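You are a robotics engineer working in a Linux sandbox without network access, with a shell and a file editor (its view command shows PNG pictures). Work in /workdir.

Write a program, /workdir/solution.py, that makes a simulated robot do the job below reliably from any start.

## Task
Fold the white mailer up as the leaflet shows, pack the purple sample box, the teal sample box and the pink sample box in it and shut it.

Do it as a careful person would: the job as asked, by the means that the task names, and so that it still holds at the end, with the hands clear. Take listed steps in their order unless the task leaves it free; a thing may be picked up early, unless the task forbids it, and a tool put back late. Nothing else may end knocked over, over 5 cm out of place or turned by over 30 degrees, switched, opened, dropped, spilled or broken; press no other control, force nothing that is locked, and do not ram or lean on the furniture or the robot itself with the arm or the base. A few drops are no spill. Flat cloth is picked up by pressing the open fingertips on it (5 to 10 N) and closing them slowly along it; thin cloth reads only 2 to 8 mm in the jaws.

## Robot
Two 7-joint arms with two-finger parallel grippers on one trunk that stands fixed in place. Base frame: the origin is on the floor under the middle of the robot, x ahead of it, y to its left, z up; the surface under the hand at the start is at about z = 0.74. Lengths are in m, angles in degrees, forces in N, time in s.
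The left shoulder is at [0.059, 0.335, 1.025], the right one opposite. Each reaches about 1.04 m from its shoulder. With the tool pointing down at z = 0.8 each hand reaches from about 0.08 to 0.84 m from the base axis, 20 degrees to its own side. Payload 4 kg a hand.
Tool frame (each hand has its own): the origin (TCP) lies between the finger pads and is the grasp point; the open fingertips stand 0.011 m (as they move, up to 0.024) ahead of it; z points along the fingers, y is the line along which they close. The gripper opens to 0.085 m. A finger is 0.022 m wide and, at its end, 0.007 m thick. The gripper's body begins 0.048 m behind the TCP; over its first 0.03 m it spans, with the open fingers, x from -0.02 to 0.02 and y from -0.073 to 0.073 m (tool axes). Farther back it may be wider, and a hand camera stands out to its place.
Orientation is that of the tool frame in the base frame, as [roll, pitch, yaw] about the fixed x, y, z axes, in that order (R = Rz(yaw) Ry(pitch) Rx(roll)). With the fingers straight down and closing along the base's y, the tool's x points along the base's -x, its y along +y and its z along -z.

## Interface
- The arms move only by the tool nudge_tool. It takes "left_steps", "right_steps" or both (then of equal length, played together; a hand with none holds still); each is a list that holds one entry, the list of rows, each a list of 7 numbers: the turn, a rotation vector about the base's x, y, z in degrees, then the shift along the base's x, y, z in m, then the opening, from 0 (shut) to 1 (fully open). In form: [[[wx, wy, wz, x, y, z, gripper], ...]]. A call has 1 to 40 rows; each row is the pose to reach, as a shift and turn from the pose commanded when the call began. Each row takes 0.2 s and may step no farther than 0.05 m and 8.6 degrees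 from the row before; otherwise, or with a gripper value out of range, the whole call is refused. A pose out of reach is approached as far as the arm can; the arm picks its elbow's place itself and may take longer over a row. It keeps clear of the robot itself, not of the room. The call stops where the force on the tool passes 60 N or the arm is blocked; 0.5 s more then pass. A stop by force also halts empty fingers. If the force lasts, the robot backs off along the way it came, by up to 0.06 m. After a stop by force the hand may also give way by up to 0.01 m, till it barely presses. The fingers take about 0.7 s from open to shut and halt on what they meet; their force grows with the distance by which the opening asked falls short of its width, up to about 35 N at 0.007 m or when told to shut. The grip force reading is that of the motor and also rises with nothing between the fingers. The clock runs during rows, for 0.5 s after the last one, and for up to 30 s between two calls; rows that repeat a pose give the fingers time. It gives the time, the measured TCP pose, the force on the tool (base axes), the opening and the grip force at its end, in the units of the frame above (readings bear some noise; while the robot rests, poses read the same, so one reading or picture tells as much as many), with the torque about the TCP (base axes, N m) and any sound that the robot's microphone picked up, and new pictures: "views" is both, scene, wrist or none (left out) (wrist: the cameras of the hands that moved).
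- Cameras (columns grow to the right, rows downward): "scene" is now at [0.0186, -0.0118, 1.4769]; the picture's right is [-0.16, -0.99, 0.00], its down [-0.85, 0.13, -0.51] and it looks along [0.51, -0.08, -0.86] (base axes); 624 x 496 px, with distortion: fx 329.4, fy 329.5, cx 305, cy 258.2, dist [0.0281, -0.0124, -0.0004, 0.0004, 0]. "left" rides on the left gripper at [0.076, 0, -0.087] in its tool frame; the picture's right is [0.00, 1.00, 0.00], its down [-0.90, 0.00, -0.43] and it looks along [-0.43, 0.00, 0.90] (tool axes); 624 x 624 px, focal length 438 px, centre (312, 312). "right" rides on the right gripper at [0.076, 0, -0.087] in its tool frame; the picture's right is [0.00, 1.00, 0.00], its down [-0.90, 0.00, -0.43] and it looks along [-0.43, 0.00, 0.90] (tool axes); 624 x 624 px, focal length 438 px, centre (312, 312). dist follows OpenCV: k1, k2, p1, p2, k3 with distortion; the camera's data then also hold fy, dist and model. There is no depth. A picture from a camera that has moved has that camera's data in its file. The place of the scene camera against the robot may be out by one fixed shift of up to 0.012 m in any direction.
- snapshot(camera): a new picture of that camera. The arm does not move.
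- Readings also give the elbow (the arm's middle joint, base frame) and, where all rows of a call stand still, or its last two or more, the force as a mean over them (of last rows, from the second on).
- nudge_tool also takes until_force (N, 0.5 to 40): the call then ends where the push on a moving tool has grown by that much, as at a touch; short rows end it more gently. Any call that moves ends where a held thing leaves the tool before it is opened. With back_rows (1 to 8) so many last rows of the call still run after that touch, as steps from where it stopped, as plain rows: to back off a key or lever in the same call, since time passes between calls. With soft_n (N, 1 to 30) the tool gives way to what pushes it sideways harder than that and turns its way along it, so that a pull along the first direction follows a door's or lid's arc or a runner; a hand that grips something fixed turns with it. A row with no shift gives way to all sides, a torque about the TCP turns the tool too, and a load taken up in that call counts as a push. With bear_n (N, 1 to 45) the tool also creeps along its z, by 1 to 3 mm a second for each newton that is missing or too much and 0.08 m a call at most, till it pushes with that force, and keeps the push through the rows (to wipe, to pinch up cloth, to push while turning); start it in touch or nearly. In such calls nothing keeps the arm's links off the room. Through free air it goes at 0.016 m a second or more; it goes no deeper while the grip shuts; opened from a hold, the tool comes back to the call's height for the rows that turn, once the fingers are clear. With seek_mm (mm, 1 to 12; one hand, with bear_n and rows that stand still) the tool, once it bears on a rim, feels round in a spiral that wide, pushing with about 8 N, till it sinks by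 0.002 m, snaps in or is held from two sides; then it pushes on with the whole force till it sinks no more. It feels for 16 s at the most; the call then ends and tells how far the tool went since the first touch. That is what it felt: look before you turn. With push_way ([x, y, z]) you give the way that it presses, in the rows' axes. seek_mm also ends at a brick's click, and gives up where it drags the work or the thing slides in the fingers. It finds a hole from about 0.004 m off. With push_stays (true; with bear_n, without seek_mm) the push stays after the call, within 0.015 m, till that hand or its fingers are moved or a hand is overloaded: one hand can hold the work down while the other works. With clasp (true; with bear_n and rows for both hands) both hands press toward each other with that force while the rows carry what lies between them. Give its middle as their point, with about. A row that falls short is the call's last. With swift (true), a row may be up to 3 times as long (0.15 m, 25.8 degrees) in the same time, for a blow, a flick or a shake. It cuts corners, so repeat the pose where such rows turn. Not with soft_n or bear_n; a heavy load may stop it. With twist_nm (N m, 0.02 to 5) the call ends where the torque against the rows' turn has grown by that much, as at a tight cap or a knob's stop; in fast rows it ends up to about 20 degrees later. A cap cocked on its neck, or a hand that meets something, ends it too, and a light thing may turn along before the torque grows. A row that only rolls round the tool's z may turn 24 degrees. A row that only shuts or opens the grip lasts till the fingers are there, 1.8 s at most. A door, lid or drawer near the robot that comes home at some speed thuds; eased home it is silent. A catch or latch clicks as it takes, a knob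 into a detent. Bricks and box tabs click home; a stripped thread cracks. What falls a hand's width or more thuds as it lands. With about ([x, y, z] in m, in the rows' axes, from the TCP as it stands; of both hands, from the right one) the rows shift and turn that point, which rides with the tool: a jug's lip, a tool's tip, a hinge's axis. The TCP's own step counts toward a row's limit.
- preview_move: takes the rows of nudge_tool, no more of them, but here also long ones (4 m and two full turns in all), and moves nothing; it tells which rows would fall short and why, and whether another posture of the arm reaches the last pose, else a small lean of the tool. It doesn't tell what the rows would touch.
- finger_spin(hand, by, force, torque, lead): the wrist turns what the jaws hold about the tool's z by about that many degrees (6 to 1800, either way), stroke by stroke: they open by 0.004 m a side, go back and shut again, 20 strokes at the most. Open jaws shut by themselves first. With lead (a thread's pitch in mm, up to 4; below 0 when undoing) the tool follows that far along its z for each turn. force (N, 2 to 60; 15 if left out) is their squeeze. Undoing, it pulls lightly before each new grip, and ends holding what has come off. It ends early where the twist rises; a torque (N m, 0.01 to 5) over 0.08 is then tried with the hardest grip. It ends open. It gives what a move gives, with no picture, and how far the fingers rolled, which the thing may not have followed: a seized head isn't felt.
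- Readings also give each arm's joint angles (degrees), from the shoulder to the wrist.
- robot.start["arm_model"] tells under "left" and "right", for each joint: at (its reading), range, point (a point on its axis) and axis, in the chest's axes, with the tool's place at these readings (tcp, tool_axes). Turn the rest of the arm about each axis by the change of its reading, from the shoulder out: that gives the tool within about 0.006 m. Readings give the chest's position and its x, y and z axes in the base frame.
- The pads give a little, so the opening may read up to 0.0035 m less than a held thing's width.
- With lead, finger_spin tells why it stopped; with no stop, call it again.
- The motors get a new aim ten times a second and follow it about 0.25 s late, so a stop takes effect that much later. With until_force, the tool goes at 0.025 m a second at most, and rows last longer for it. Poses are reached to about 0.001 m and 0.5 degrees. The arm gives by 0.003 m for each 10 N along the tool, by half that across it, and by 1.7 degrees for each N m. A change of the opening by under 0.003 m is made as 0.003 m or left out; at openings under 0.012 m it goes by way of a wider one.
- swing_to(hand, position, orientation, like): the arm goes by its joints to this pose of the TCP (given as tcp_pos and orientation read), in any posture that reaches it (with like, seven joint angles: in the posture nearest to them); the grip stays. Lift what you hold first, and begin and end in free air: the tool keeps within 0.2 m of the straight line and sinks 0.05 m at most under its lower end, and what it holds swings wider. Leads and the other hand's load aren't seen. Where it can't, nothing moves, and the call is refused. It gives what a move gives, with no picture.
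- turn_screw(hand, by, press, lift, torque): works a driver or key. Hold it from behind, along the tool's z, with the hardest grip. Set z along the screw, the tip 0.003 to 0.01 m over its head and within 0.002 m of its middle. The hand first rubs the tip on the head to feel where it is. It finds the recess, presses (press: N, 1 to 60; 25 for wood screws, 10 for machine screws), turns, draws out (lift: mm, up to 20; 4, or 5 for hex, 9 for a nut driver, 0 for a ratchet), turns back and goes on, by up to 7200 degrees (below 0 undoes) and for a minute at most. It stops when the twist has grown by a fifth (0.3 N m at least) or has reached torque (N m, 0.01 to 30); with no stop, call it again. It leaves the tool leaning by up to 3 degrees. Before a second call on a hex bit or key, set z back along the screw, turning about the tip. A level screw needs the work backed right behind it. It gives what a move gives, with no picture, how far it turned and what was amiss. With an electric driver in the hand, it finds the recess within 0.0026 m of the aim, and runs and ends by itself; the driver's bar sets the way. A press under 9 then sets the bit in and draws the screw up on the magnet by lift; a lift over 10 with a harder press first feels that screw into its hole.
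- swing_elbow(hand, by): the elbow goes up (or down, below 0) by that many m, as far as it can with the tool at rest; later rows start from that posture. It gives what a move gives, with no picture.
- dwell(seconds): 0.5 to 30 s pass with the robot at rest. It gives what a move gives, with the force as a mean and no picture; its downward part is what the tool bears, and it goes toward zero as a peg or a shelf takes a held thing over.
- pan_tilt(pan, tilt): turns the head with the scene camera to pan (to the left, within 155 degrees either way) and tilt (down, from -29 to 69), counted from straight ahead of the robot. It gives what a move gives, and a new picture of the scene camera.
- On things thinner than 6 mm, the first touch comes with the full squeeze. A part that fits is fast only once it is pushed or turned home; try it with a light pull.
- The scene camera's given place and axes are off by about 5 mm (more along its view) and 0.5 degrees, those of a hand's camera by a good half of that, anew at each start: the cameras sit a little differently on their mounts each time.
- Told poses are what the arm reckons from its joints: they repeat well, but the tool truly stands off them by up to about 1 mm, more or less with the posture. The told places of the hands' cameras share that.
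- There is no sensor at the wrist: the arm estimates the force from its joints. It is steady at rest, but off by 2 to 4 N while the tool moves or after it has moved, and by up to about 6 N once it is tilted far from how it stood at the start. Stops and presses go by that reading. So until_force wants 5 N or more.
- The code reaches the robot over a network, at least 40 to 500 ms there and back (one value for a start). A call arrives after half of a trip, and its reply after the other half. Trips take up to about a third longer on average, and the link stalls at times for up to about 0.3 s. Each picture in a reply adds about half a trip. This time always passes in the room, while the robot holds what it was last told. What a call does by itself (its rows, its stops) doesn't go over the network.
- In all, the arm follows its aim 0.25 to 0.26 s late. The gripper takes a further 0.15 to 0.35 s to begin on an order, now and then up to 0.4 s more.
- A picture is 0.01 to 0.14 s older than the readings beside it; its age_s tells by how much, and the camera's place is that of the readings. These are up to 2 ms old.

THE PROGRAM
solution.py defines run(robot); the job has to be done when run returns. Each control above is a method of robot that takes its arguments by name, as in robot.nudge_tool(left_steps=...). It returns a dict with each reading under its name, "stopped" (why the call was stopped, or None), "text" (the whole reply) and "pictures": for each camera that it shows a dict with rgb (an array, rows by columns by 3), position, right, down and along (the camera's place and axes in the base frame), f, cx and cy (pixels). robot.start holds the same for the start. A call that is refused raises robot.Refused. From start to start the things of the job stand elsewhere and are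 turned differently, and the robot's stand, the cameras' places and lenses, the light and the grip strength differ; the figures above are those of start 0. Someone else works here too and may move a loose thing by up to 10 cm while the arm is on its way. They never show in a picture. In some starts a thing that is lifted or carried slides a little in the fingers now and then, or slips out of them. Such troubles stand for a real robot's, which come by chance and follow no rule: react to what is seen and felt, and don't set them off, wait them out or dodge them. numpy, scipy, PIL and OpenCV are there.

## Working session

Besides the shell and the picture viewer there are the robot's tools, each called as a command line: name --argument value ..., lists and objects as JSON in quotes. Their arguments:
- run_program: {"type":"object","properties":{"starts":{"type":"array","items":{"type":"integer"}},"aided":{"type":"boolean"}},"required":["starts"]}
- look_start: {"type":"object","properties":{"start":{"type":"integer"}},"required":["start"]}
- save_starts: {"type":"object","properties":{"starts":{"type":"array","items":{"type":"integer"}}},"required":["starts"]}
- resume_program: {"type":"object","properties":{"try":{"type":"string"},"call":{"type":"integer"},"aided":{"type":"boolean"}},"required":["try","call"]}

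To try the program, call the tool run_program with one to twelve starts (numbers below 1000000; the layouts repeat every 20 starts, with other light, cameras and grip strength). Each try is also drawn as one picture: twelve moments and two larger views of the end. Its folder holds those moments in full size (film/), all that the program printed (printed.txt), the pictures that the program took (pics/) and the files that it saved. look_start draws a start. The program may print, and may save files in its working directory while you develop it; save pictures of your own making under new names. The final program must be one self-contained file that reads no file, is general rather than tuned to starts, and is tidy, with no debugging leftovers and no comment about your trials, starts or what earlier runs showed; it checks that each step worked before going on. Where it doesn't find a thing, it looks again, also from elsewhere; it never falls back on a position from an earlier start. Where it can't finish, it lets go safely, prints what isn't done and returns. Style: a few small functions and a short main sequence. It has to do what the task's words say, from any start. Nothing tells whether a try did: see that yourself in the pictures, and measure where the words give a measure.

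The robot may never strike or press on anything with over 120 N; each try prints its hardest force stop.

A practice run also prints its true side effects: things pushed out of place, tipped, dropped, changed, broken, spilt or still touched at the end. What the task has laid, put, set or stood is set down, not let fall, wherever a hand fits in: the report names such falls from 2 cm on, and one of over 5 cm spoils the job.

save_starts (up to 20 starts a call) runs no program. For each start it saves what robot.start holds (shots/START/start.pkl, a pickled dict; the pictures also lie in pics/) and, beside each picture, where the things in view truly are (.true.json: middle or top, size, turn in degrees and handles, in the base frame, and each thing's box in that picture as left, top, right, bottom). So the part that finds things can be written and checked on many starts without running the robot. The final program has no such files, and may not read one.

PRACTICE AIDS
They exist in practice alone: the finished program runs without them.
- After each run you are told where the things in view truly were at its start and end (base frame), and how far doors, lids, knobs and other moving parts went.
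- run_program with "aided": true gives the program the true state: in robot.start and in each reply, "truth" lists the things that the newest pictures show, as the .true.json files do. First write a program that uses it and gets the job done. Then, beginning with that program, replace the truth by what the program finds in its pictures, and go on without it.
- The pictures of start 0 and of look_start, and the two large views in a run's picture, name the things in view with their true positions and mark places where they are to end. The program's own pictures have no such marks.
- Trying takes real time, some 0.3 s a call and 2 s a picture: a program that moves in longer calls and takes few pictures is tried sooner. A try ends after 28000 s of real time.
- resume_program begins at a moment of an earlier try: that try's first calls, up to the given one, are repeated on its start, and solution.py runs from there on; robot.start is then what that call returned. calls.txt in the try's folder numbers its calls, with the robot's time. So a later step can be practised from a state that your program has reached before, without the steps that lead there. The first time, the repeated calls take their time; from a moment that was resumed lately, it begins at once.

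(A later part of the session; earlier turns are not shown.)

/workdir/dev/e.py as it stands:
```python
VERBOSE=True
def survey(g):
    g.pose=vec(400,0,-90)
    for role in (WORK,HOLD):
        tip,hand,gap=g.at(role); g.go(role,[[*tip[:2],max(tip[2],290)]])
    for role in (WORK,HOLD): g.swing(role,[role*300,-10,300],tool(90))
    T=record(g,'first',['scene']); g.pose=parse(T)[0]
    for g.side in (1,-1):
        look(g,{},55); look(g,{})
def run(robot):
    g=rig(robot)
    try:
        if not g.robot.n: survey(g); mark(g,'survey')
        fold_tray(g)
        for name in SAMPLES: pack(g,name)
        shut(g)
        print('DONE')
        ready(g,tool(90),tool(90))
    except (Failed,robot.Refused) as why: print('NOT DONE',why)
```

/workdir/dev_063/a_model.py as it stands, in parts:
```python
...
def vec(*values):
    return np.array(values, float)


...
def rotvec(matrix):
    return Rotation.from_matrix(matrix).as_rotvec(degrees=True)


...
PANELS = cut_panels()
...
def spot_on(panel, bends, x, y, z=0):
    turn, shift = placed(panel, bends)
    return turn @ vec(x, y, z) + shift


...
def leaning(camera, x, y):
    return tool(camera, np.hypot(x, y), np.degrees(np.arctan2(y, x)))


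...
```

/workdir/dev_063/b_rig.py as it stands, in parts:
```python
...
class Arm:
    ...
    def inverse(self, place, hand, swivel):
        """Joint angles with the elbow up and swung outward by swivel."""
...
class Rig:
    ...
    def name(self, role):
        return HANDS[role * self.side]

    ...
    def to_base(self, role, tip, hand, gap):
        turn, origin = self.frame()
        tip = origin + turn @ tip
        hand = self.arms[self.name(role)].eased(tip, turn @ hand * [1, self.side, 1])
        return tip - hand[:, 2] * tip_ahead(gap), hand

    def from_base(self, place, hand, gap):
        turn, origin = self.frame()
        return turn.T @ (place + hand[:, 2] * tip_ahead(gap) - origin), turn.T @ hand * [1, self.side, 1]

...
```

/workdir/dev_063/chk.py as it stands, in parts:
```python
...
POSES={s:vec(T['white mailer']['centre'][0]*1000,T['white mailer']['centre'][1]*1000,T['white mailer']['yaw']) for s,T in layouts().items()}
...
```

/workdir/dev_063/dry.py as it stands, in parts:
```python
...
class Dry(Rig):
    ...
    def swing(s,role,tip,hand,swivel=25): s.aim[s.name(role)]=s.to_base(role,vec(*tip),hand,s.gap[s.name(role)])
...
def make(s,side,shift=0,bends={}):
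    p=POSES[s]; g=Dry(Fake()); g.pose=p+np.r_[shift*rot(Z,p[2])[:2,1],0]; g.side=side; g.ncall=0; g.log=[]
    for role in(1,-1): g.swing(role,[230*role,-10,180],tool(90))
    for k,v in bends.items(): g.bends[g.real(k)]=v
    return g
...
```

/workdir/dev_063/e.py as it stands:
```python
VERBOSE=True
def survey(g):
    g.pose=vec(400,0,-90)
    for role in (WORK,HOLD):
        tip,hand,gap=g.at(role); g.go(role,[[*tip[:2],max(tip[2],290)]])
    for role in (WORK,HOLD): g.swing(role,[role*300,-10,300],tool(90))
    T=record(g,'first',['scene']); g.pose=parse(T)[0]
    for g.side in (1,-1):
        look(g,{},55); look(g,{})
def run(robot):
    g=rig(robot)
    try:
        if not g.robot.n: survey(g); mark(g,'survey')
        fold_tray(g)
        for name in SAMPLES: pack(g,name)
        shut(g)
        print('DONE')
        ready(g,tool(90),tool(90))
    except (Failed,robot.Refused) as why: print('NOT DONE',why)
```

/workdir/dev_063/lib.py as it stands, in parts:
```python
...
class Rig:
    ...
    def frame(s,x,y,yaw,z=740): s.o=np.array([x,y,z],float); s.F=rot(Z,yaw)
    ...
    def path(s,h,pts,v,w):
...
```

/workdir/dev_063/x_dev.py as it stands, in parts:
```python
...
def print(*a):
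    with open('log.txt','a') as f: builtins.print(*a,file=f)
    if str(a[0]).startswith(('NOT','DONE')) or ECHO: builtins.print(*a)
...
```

```bash
cd /workdir; dev/lg 064_start2; ls runs/063_start0 | head -80 | tr '\n' ' '; cat tmp/rect.py; cat dev/py dev/dry.py
```

```text
purple [175.2 278.3 8.] 114 [8, 3]
 q [10 64 -25 24 39 86 85]
 [1160] gripped L p[175.6 278.2 6.2] e[0.4 -0.1 0.2] F[0.1 0.1 -0.9] g45
 [1163] lifted L p[175.1 277.7 157.] e[-0.1 -0.6 1.] F[-0.1 0.3 -0.9] g45
 q [1 20 -26 115 29 38 124]
 [1170] carried L p[34.9 -39.8 125.1] e[-0.7 0.2 0.1] F[0.7 -0.8 -1.2] g45
 [1175] down L p[35.5 16.5 18.1] e[-0.1 0.5 0.2] F[-1. -0.6 1.4] g45
 T look 1193s [553. 13. -80.2] 
 IN purple [-39.7 17.1 11.] -90 t0
## purple 396
teal [225.5 186.3 8.] -96 [1, -4, -1, 5]
 q [-5 42 -26 71 28 60 138]
 [1226] gripped L p[224.4 181.7 6.8] e[-0.5 0.4 0.8] F[0.4 0.3 -2.4] g49
 [1228] lifted L p[224.8 181. 156.1] e[-0.1 -0.4 0.1] F[0.6 0.1 -0.5] g49
 q [1 20 -26 114 28 38 124]
 [1233] carried L p[-31.6 -39.7 124.2] e[-0.4 0.3 -0.8] F[1.8 -0.7 -1.7] g49
 [1238] down L p[-31.4 21.1 15.7] e[-0.2 0.1 0.1] F[0.3 0.2 -0.4] g49
 T look 1256s [553. 13. -80.2] 
 IN purple [-39.7 17.1 11.] -90 t0 teal [33.1 26.8 11.] -90 t0
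## teal 427
pink [289.9 56.3 8.] 126 [3, -3]
 q [-6 49 -27 55 16 82 120]
 [1285] gripped R p[281.6 50.1 5.7] e[-0.2 -0.3 -0.3] F[-1.7 -0.1 0.2] g59
 [1287] lifted R p[281.7 50.1 156.5] e[-0.1 -0.3 0.5] F[-0.7 0.3 -0.4] g59
 q [-1 39 -26 80 17 68 162]
 [1293] carried R p[20.9 -40.1 124.8] e[0.4 -0.1 -0.2] F[0.2 0.4 -0.2] g59
 [1297] down R p[21.1 -33.7 15.2] e[0.6 0.3 -0.4] F[-1.2 0.5 0.7] g59
 T look 1315s [552.8 12.8 -80.2] 
 IN purple [-39.9 17.2 11.] -90 t0 teal [32.9 26.9 11.] -90 t0 pink [21.4 -21.8 11.] 0 t0
## pink 458
DONE
calls.txt film film.png log.txt pics printed.txt rec_0005.pkl rec_0012.pkl rec_0019.pkl rec_0026.pkl rec_0033.pkl rec_0054.pkl rec_0076.pkl rec_0097.pkl rec_0116.pkl rec_0153.pkl rec_0190.pkl rec_0210.pkl rec_0233.pkl rec_0280.pkl rec_0302.pkl rec_0342.pkl rec_0349.pkl rec_0351.pkl rec_0355.pkl rec_0359.pkl rec_0367.pkl rec_0375.pkl rec_0382.pkl rec_0384.pkl rec_0388.pkl rec_0392.pkl rec_0397.pkl rec_0405.pkl rec_0412.pkl rec_0414.pkl rec_0418.pkl rec_0422.pkl rec_0427.pkl rec_0435.pkl rec_0452.pkl rec_0469.pkl rec_0488.pkl rec_0505.pkl rec_0522.pkl rec_0537.pkl solution.py states.txt import cv2,json,numpy as np
def load(f):
    c=json.load(open(f+'.json')); c={k:np.array(v) if isinstance(v,list) else v for k,v in c.items()}; c['rgb']=cv2.imread(f+'.png')[...,::-1]; return c
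def proj(c,P):
    d=P-c['position']; z=d@c['along']; x=d@c['right']/z; y=d@c['down']/z
    if 'dist' in c:
        k1,k2,p1,p2,k3=c['dist']; r=x*x+y*y; s=1+k1*r+k2*r*r+k3*r**3
        x,y=x*s+2*p1*x*y+p2*(r+2*x*x), y*s+p1*(r+2*y*y)+2*p2*x*y
    return np.stack([c['f']*x+c['cx'],c.get('fy',c['f'])*y+c['cy']],-1)
def rect(c,ctr,yaw,x0,x1,y0,y1,res,z=0.743):
    X,Y=np.meshgrid(np.arange(x0,x1,res),np.arange(y1,y0,-res))
    a=np.radians(yaw)
    P=np.stack([ctr[0]+X*np.cos(a)-Y*np.sin(a),ctr[1]+X*np.sin(a)+Y*np.cos(a),X*0+z],-1)
    uv=(proj(c,P)-0.5).astype(np.float32)
    return cv2.remap(np.ascontiguousarray(c['rgb']),uv[...,0],uv[...,1],cv2.INTER_CUBIC)
def grid(im,x0,x1,y0,y1,res,step=0.01):
    im=im.copy(); o=im.copy()
    for x in np.arange(np.ceil(x0/step)*step,x1,step):
        u=int(round((x-x0)/res)); cv2.line(o,(u,0),(u,im.shape[0]),(255,0,0) if round(x*1000)%50==0 else (0,0,255),1)
        if round(x*1000)%50==0: cv2.putText(im,str(round(x*1000)),(u,12),0,.45,(255,255,0),1)
    for y in np.arange(np.ceil(y0/step)*step,y1,step):
        v=int(round((y1-y)/res)); cv2.line(o,(0,v),(im.shape[1],v),(255,0,0) if round(y*1000)%50==0 else (0,0,255),1)
        if round(y*1000)%50==0: cv2.putText(im,str(round(y*1000)),(0,v),0,.45,(255,255,0),1)
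    return cv2.addWeighted(im,.75,o,.25,0)
if __name__=='__main__':
    b=(-0.24,0.24,-0.13,0.30,0.0004)
    ims=[rect(load(f'runs/002_start0/pics/{n}_left'),[0.348,-0.003],-114,*b) for n in ('009','010','011','012')]
    o=ims[0].copy()
    for i in (3,1,2):
        m=ims[i].min(-1)>70
        m=cv2.erode(cv2.dilate(m.astype(np.uint8),np.ones((15,15))),np.ones((3,3)))>0
        m&=cv2.erode((ims[i][...,1]>75).astype(np.uint8),np.ones((1,1)))>0
        o[m]=ims[i][m]
    cv2.imwrite('tmp/a.png',grid(o,*b)[...,::-1])
#!/bin/sh
cd /workdir; (echo "import sys; sys.path.insert(0,'/workdir/dev')"; cat) > /tmp/_c.py; python3 /tmp/_c.py
from chk import *
import solution as S
class Fake:
    class Refused(Exception): pass
    start={'arm_model':ARM_MODEL,'chest position':[0,0,1.0248],'clock':0}
    for h,y in(('left',.18),('right',-.19)): start.update({h+'_tcp_pos':[.5,y,1],h+'_orientation':[180,0,180],h+'_finger_gap':.085})
class Dry(Rig):
    def go(s,role,points,step=40,**o):
        n=s.name(role); arm=s.arms[n]; orig=arm.eased; tilts=[]
        def spy(tip,hand):
            e=orig(tip,hand); tilts.append((np.linalg.norm(rotvec(e@hand.T)),np.linalg.norm(tip-333*hand[:,2]-arm.points[1]))); return e
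        arm.eased=spy; rows=s.rows(role,points,step); del arm.eased
        s.ncall+=1
        for i,r in enumerate(rows):
            t=tilts[min(i,len(tilts)-1)]
            s.log.append(dict(tilt=t[0],span=t[1],role=role,call=s.ncall,name=n,pose=(*s.from_base(*r),r[2]),row=r))
        *s.aim[n],s.gap[n]=rows[-1]
    def swing(s,role,tip,hand,swivel=25): s.aim[s.name(role)]=s.to_base(role,vec(*tip),hand,s.gap[s.name(role)])
    def wait(s,t): pass
    def opening(s,role): return 9
    def force(s,role): return vec(15,-15,40)
    def tip(s,role): return s.at(role)[0]
S.truth=S.show=S.mark=S.joints=lambda *a,**k:None
def make(s,side,shift=0,bends={}):
    p=POSES[s]; g=Dry(Fake()); g.pose=p+np.r_[shift*rot(Z,p[2])[:2,1],0]; g.side=side; g.ncall=0; g.log=[]
    for role in(1,-1): g.swing(role,[230*role,-10,180],tool(90))
    for k,v in bends.items(): g.bends[g.real(k)]=v
    return g
def clear(g,bends,panels,lim=8,role=None):
    W={}
    for i,l in enumerate(g.log):
        if role and l['role']!=role: continue
        tip,hand,gap=l['pose']
        for tag,G in body(gap):
            P=G@hand.T+tip
            for n in panels:
                T,t=placed(n,bends); L=(P-t)@T
                a=-within(PANELS[n][3],L); b=np.abs(L[:,2]-1.5)-1.5
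                d=np.where((a>0)&(b>0),np.hypot(a,b),np.maximum(a,b)).min()
                k=('W' if l['role']==1 else 'H',tag,n,l['call'])
                if d<min(lim,W.get(k,(1e9,))[0]): W[k]=(d,tip)
    return W
def tilts(steps,shift=lambda s:0,only=None):
    print('   ',' '.join(f'{n[:9]:>9}' for n,*_ in steps))
    for s in POSES:
        if only and s not in only: continue
        o=[]
        for n,side,f,b in steps:
            g=make(s,1,shift(s)); g=make(s,side(g) if callable(side) else side,shift(s),b); f(g)
            L=[(l['tilt'],l['span'],l['name'],l['role']) for l in g.log if l['pose'][0][2]<140 or n[:4] in('wing','flap','lid')]
            t=max(L); o.append(f"{t[0]:.0f}{'n' if t[1]<400 else 'f'}{'W' if t[3]==1 else 'H'}" if t[0]>2.5 else '.')
        if set(o)!={'.'}: print(f'{s:3d}',' '.join(f'{x:>9}' for x in o),POSES[s],shift(s))
def brief(W):
    o={}
    for k,v in W.items(): o[k[:3]]=min(o.get(k[:3],(1e9,)),(round(v[0]),k[3],tuple(v[1].round().astype(int).tolist())))
    return '; '.join(f"{a}-{b}-{c} {v[0]}@{v[1]}{v[2]}" for (a,b,c),v in o.items())
```

```bash
cd /workdir; cat > dev/recs.py <<'EOF'
import pickle,glob,sys,cv2,numpy as np
sys.path.insert(0,'/workdir')
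def load(f):
    d=pickle.load(open(f,'rb'))
    for c in d['pictures'].values(): c['rgb']=cv2.imdecode(c['rgb'],1)
    d['file']=f
    return d
def recs(run,tag=None):
    for f in sorted(glob.glob(f'/workdir/runs/{run}/rec_*.pkl')):
        d=load(f)
        if tag is None or d['tag']==tag: yield d
def save(name,ims,cols=3,size=None):
    ims=[cv2.resize(i,size,interpolation=cv2.INTER_AREA) if size else i for i in ims]
    h=max(i.shape[0] for i in ims); w=max(i.shape[1] for i in ims)
    ims=[np.pad(i,((0,h-i.shape[0]),(0,w-i.shape[1]),(0,0))) for i in ims]
    while len(ims)%cols: ims.append(ims[0]*0)
    cv2.imwrite('/workdir/tmp/'+name+'.png',np.vstack([np.hstack(ims[i:i+cols]) for i in range(0,len(ims),cols)])[...,::-1])
EOF
ls runs/*/rec_* | sed 's#/rec.*##' | uniq -c | tr '\n' ' '
dev/py <<'EOF'
from recs import *
R=list(recs('063_start5'))
print([ (r['tag'],list(r['pictures'])) for r in R[:3]]); print({k:v for k,v in R[1]['pictures']['scene'].items() if k!='rgb'})
L=[r for r in R if r['tag']=='look']
hand=lambda r:[v for k,v in r['pictures'].items() if k!='scene'][0]['rgb']
save('a',[R[0]['pictures']['scene']['rgb'],hand(L[0]),hand(L[1]),L[6]['pictures']['scene']['rgb'],hand(L[4]),hand(L[6])])
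EOF
```

```text
     16 runs/052_start0       9 runs/052_start18       9 runs/052_start2      16 runs/052_start4      14 runs/053_start0      11 runs/053_start2      16 runs/060_start11      39 runs/060_start18      16 runs/060_start2      16 runs/060_start5      40 runs/063_start0      41 runs/063_start11      40 runs/063_start2      41 runs/063_start5      18 runs/064_start2 [('first', ['scene']), ('look', ['scene', 'right']), ('look', ['scene', 'right'])]
{'position': array([0.0307, 0.0151, 1.4914]), 'right': array([ 0.1707, -0.9853,  0.    ]), 'down': array([-0.745 , -0.1291, -0.6545]), 'along': array([ 0.6449,  0.1117, -0.7561]), 'f': 297.3, 'cx': 305.0, 'cy': 258.2, 'fy': 297.4, 'dist': array([ 0.0281, -0.0124, -0.0004,  0.0004,  0.    ]), 'model': 'radial', 'age_s': 0.122}
```

View /workdir/tmp/a.png

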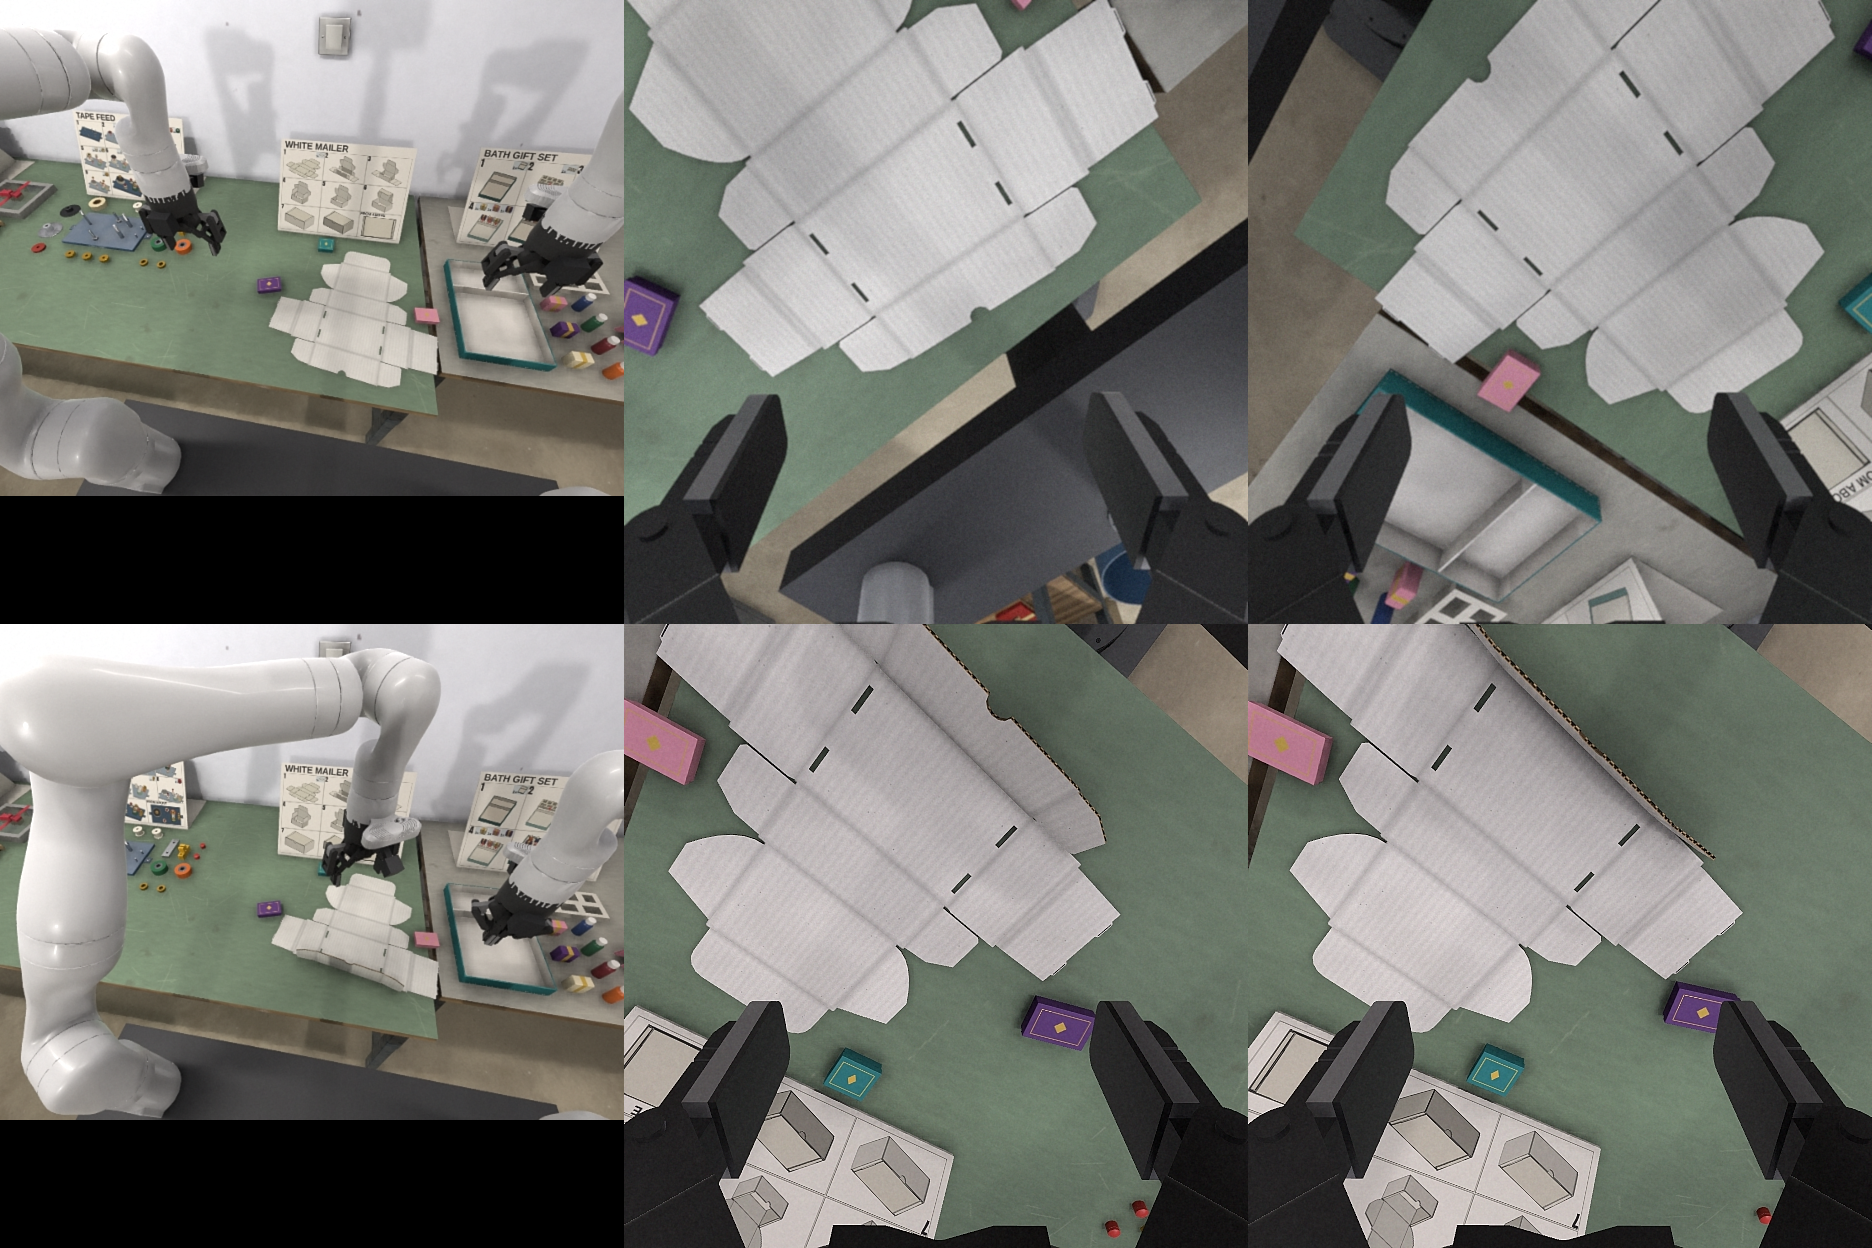

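```bash
cd /workdir; dev/py <<'EOF'
from recs import *
L=list(recs('063_start5','look'))
hand=lambda r:[v for k,v in r['pictures'].items() if k!='scene'][0]['rgb']
print(len(L))
save('a',[hand(L[i]) for i in (7,8,9,10,12,13)])
save('b',[hand(L[i]) for i in (15,18,20,21,22,23)])
EOF
```

```text
25
```

View /workdir/tmp/a.png

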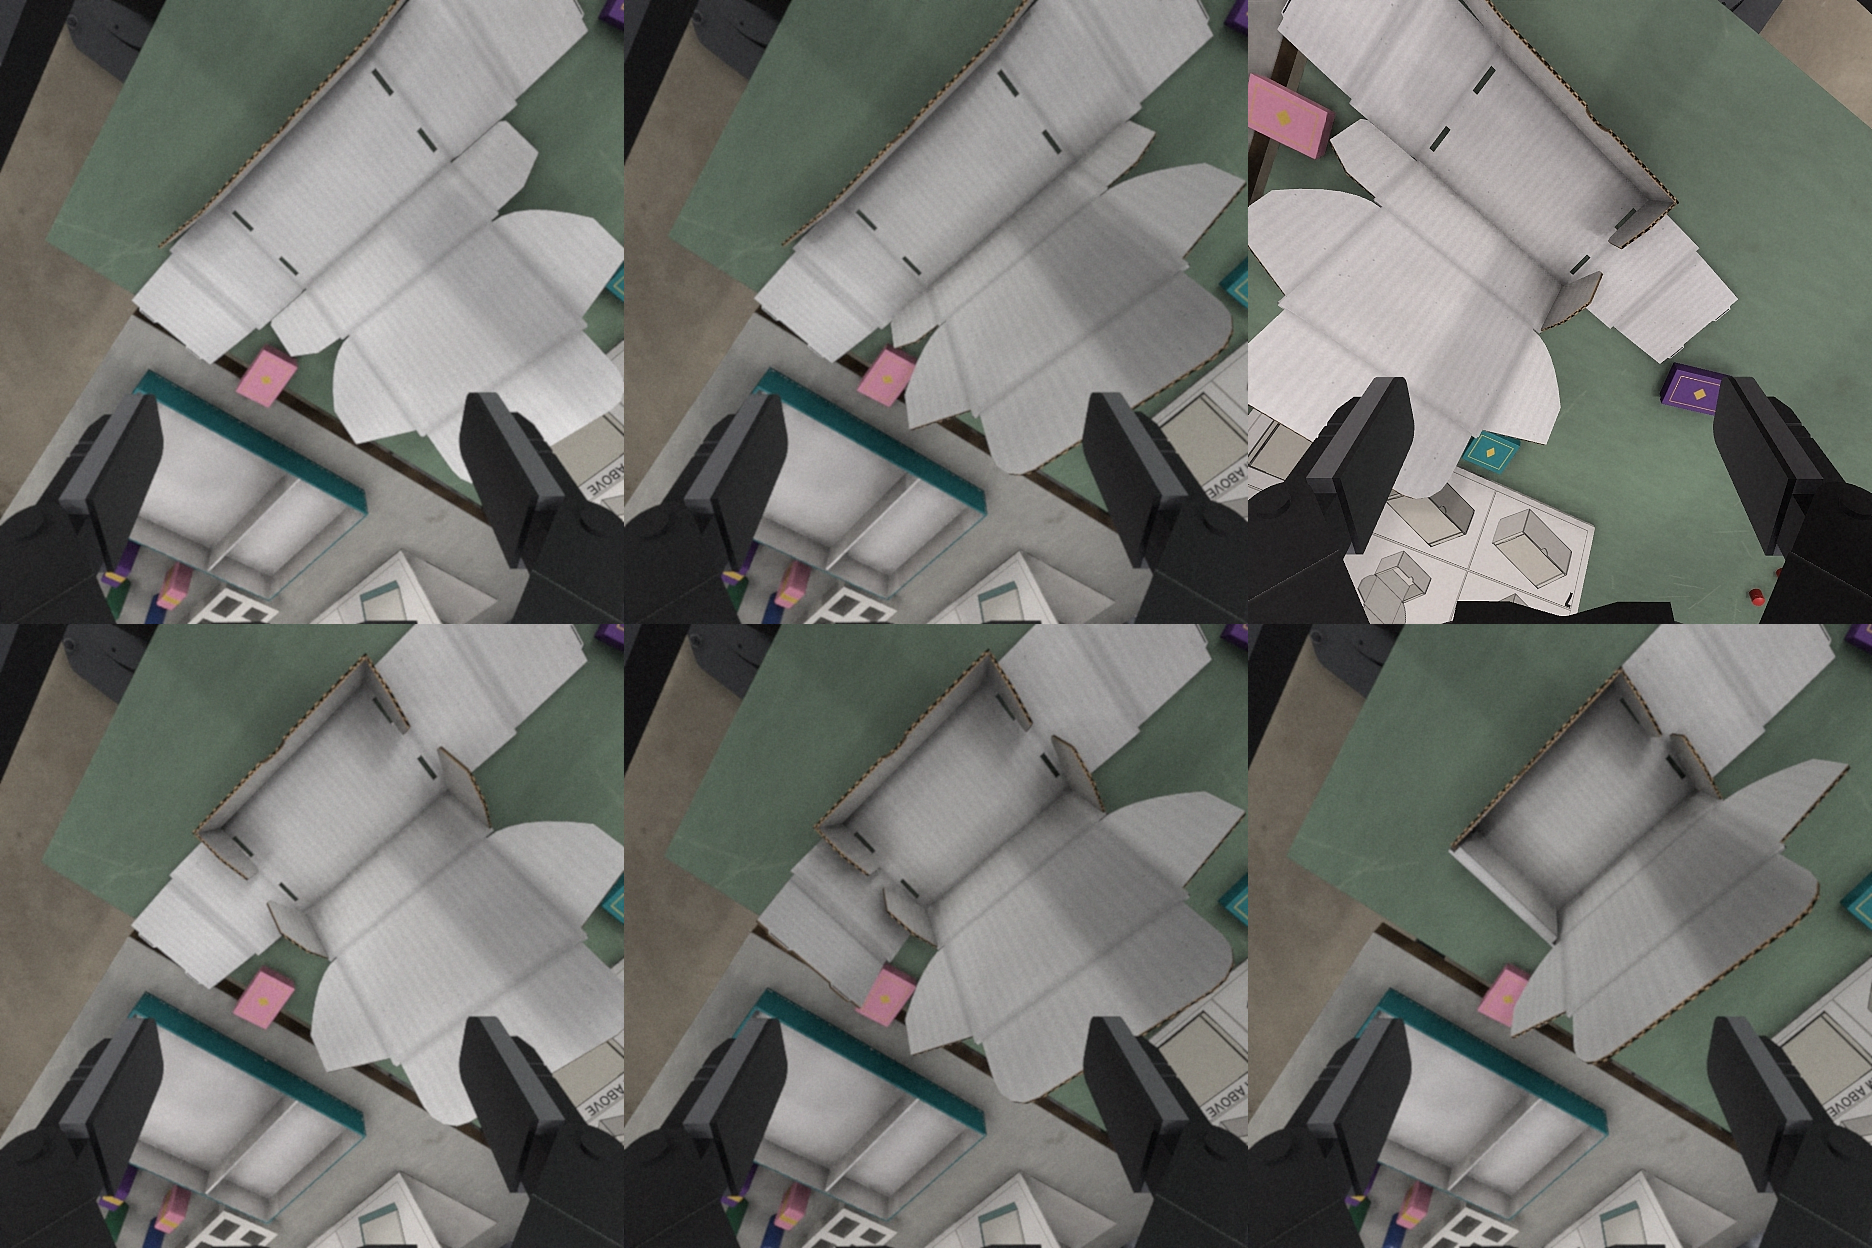

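View /workdir/tmp/b.png

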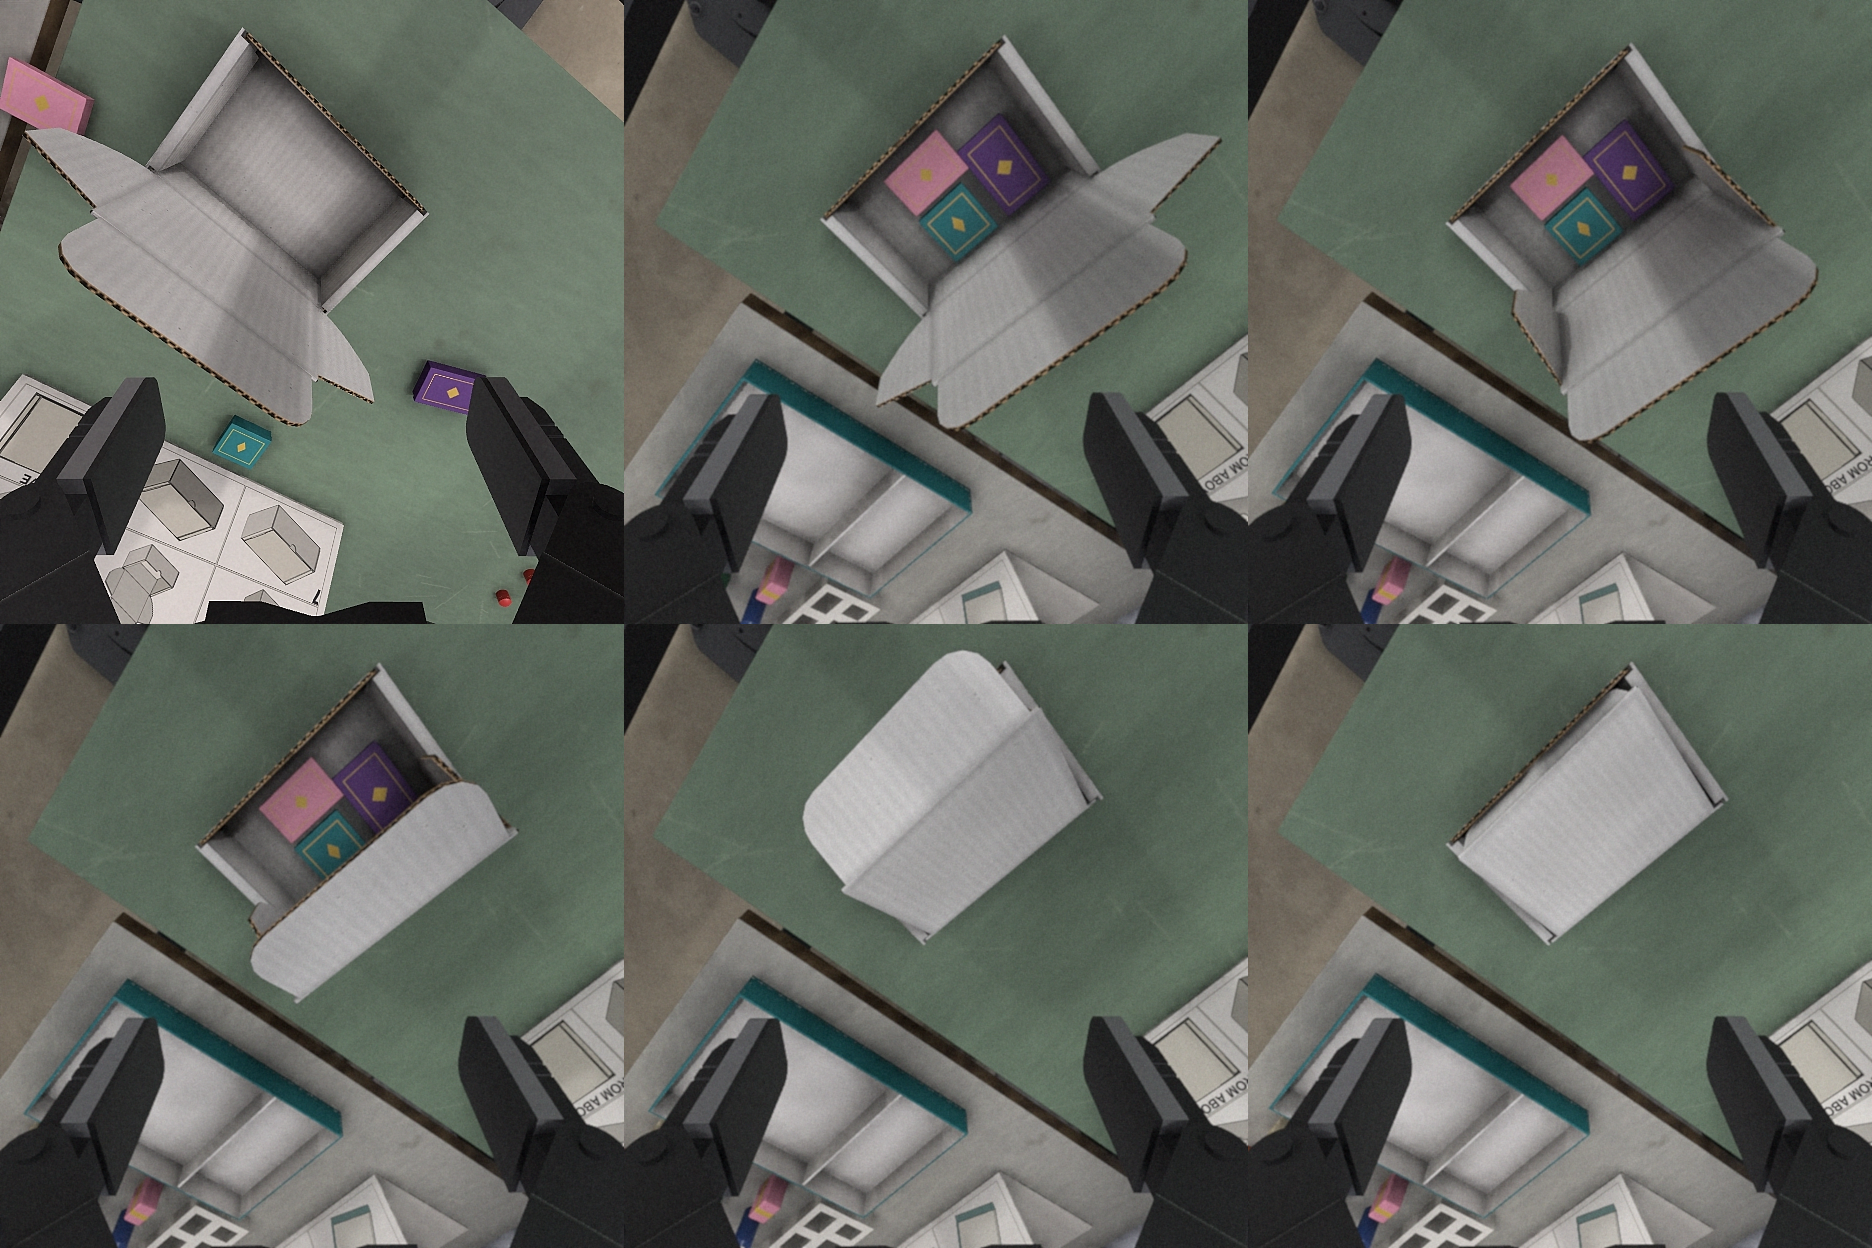

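```bash
cd /workdir; dev/py <<'EOF'
from recs import *
import os
for run in sorted({f.split('/')[-2] for f in glob.glob('/workdir/runs/*/rec_*')}):
    last={}; o=[]
    for f in sorted(glob.glob(f'/workdir/runs/{run}/rec_*.pkl')):
        d=pickle.load(open(f,'rb'))
        for n,t in d['truth'].items():
            if n.startswith('white mailer ') or 'centre' not in t: continue
            c=np.array(t['centre'])*1000
            if n in last and np.linalg.norm(c-last[n])>(18 if n=='white mailer' else 4) and not d['tag'].endswith(('carried','placed')): o.append(f"{n}@{f[-8:-4]}{d['tag']}:{np.round(c-last[n]).astype(int)}")
            last[n]=c
    print(run,o)
d=load('/workdir/runs/063_start5/rec_0005.pkl'); print(list(d['truth'])); print(d['truth']['white mailer']); print(d['truth'].get('white mailer inside'))
EOF
cat runs/063_start5/calls.txt | head -5; cat shots/5/*/*scene.true.json | head -c 600
```

```text
052_start0 ['white mailer@0184look:[ -5 -86  54]', 'white mailer@0204look:[  6 -26  -1]']
052_start18 []
052_start2 []
052_start4 []
053_start0 ['white mailer@0282look:[-23 -58   1]']
053_start2 ['purple sample box@0167look:[-29  18   2]']
060_start11 []
060_start18 []
060_start2 []
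060_start5 ['pink sample box@0152look:[ 3 20  0]']
063_start0 ['purple sample box@0351purple60:[-56  58   0]', 'purple sample box@0452look:[4 6 0]', 'teal sample box@0452look:[4 6 0]', 'pink sample box@0452look:[5 6 0]', 'pink sample box@0469look:[-1 -4  0]']
063_start11 ['purple sample box@0485look:[-2  7  0]', 'teal sample box@0485look:[-1  7  0]', 'pink sample box@0485look:[ 0  6 -1]', 'teal sample box@0501look:[ 4 -2  0]', 'pink sample box@0501look:[ 4 -3  0]']
063_start2 ['post cap@0407teal60:[-55   0   0]', 'purple sample box@0490look:[ 4 -2  0]', 'teal sample box@0490look:[ 4 -2  0]', 'pink sample box@0490look:[ 4 -3  0]']
063_start5 []
064_start2 ['post cap@0374purple60:[55  0  0]', 'post cap@0405teal60:[-55   0   0]', 'post cap@0409tealgripped:[55  0  0]']
['white mailer', 'purple sample box', 'white mailer inside', 'teal sample box', 'pink sample box', 'white mailer right inner wall', 'white mailer right wall top', 'white mailer right outer wall', 'white mailer left inner wall', 'white mailer right back ear', 'white mailer right front ear', 'teal box', 'white mailer left wall top', 'white mailer right lid wing', 'white mailer left front ear', 'white mailer left outer wall']
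{'name': 'white mailer', 'centre': [0.415, -0.044, 0.741], 'size': [0.176, 0.113, 0.003], 'yaw': -98.0, 'tilt': 0, 'foot_top_z': [0.74, 0.743]}
{'name': 'white mailer inside', 'top': [0.419, -0.045, 0.743], 'size': [0.132, 0.086], 'yaw': -98.0}
1 1.3 s nudge_tool
2 2.3 s nudge_tool
3 10.6 s swing_to
4 19.4 s swing_to
5 19.5 s snapshot
{"time_s": 0.0, "things": [{"name": "white mailer", "centre": [0.415, -0.044, 0.741], "size": [0.176, 0.113, 0.003], "yaw": -98.0, "tilt": 0, "foot_top_z": [0.74, 0.743], "box": [314, 306, 388, 361]}, {"name": "purple sample box", "centre": [0.525, 0.21, 0.748], "size": [0.07, 0.045, 0.017], "yaw": -73.0, "tilt": 0, "foot_top_z": [0.74, 0.757], "box": [257, 276, 281, 294]}, {"name": "white mailer inside", "top": [0.419, -0.045, 0.743], "size": [0.132, 0.086], "yaw": -98.0}, {"name": "teal sample box", "centre": [0.714, 0.06, 0.748], "size": [0.05, 0.05, 0.017], "yaw": -88.0, "tilt": 0, "foot_t
```

```bash
cd /workdir; dev/mk dev/e.py; dev/py <<'EOF'
from dry import *
from recs import save
def cam(g,role):
    p,h=g.aim[g.name(role)]; return p+h@vec(76,0,-87), np.array([h@vec(0,1,0),h@vec(-.9,0,-.43),h@vec(-.43,0,.9)])
def view(role): return vec(role*150,-50,310), leaning(90-role*80,role*14,-10)
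for s in POSES:
    g=make(s,1); o=''
    for role in(1,-1):
        tip,hand=view(role); p,h=g.to_base(role,tip,hand,85)
        q=g.arms[g.name(role)].inverse(p,h,25); o+=f" {np.round(q).astype(int)} t{np.linalg.norm(rotvec(g.from_base(p,h,85)[1]@hand.T)):.0f}"
    print(s,o)
ims=[]
g=make(5,1); g.gap={'left':85,'right':85}; g.swing(1,*view(1)); c,R=cam(g,1); T,o=g.frame(); print(T.T@(c-o))
from recs import load
bg=load('/workdir/runs/063_start5/rec_0012.pkl')['pictures']['right']['rgb']; bg=np.where((bg.max(2)<60)[...,None]&(np.arange(624)>385)[:,None,None],bg*0+90,0).astype(np.uint8)
tray={'front':90,'back':90,**{f'{h} {n}':90 for h in('left','right') for n in('front ear','back ear','outer','top','inner')}}
for b in ({},{'front':87,'back':45},{'front':87,'back':70,'right front ear':85,'right back ear':85,'left outer':50,'left inner':28},tray,{**tray,'left wing':97,'right wing':97,'tuck':60},{**tray,'left wing':97,'right wing':97,'tuck':60,'lid':50}):
    im=bg.copy()
    for n in PANELS:
        P=np.array([spot_on(n,b,x,y) for x,y in PANELS[n][3]])@T.T+o-c; P=P@R.T
        cv2.polylines(im,[np.int32(P[:,:2]/P[:,2:]*438+312)],True,(255,255,255))
    ims.append(im)
save('a',ims,size=(468,468))
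EOF
```

```text
0  [  21  -18  -25  119   -3   61 -149] t0 [ -9   0 -25 107 -17  66 -66] t0
1  [-29   0 -25 107 -18  72 -46] t0 [  42   -2  -25  108   11   60 -177] t0
2  [ -5  25 -25  77  -4  70 -80] t0 [   0   10  -25   97    0   58 -120] t0
3  [-14 -10 -25 115 -17  62 -90] t0 [  3   1 -25 106 -10  59 -97] t0
4  [-17  -1 -25 108 -18  69 -58] t0 [  31  -11  -25  115    3   60 -162] t0
5  [-12 -10 -25 115 -16  61 -95] t0 [  1   3 -25 104 -10  60 -94] t0
6  [-33  -9 -25 113 -22  72 -49] t0 [  37   -6  -25  111    5   58 -161] t0
7  [  28   -6  -25  112   -1   57 -141] t0 [-37 -16 -25 118 -24  73 -53] t0
8  [-30 -12 -25 116 -23  71 -55] t0 [  29   -9  -25  114    0   58 -148] t0
9  [  15  -15  -25  117  -10   60 -122] t0 [-22 -18 -25 119 -24  70 -70] t0
10  [-20   4 -25 103 -16  69 -56] t0 [  30   -5  -25  111    6   58 -162] t0
11  [-31  14 -25  92 -12  73 -51] t0 [  33   14  -25   92   14   60 -161] t0
12  [ 18  17 -25  88  -3  62 -99] t0 [-46 -22 -25 121 -24  71 -73] t0
13  [  32    2  -25  105   11   59 -169] t0 [-20  13 -25  93 -12  72 -53] t0
14  [  11    5  -25  101    0   57 -128] t0 [-16  11 -25  95 -11  66 -72] t0
15  [  11    8  -25   99   -6   59 -103] t0 [-27 -13 -25 116 -20  65 -81] t0
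16  [   4  -14  -25  117  -15   61 -103] t0 [-16 -21 -25 120 -23  68 -83] t0
17  [   9   -2  -25  108   -9   58 -105] t0 [-24 -17 -25 118 -22  67 -78] t0
18  [  18  -14  -25  117   -9   59 -123] t0 [-29 -22 -25 121 -26  73 -65] t0
19  [   6   12  -25   95   -3   59 -109] t0 [-16   7 -25 100 -11  62 -84] t0
[246.3 -52.2 387.3]
```

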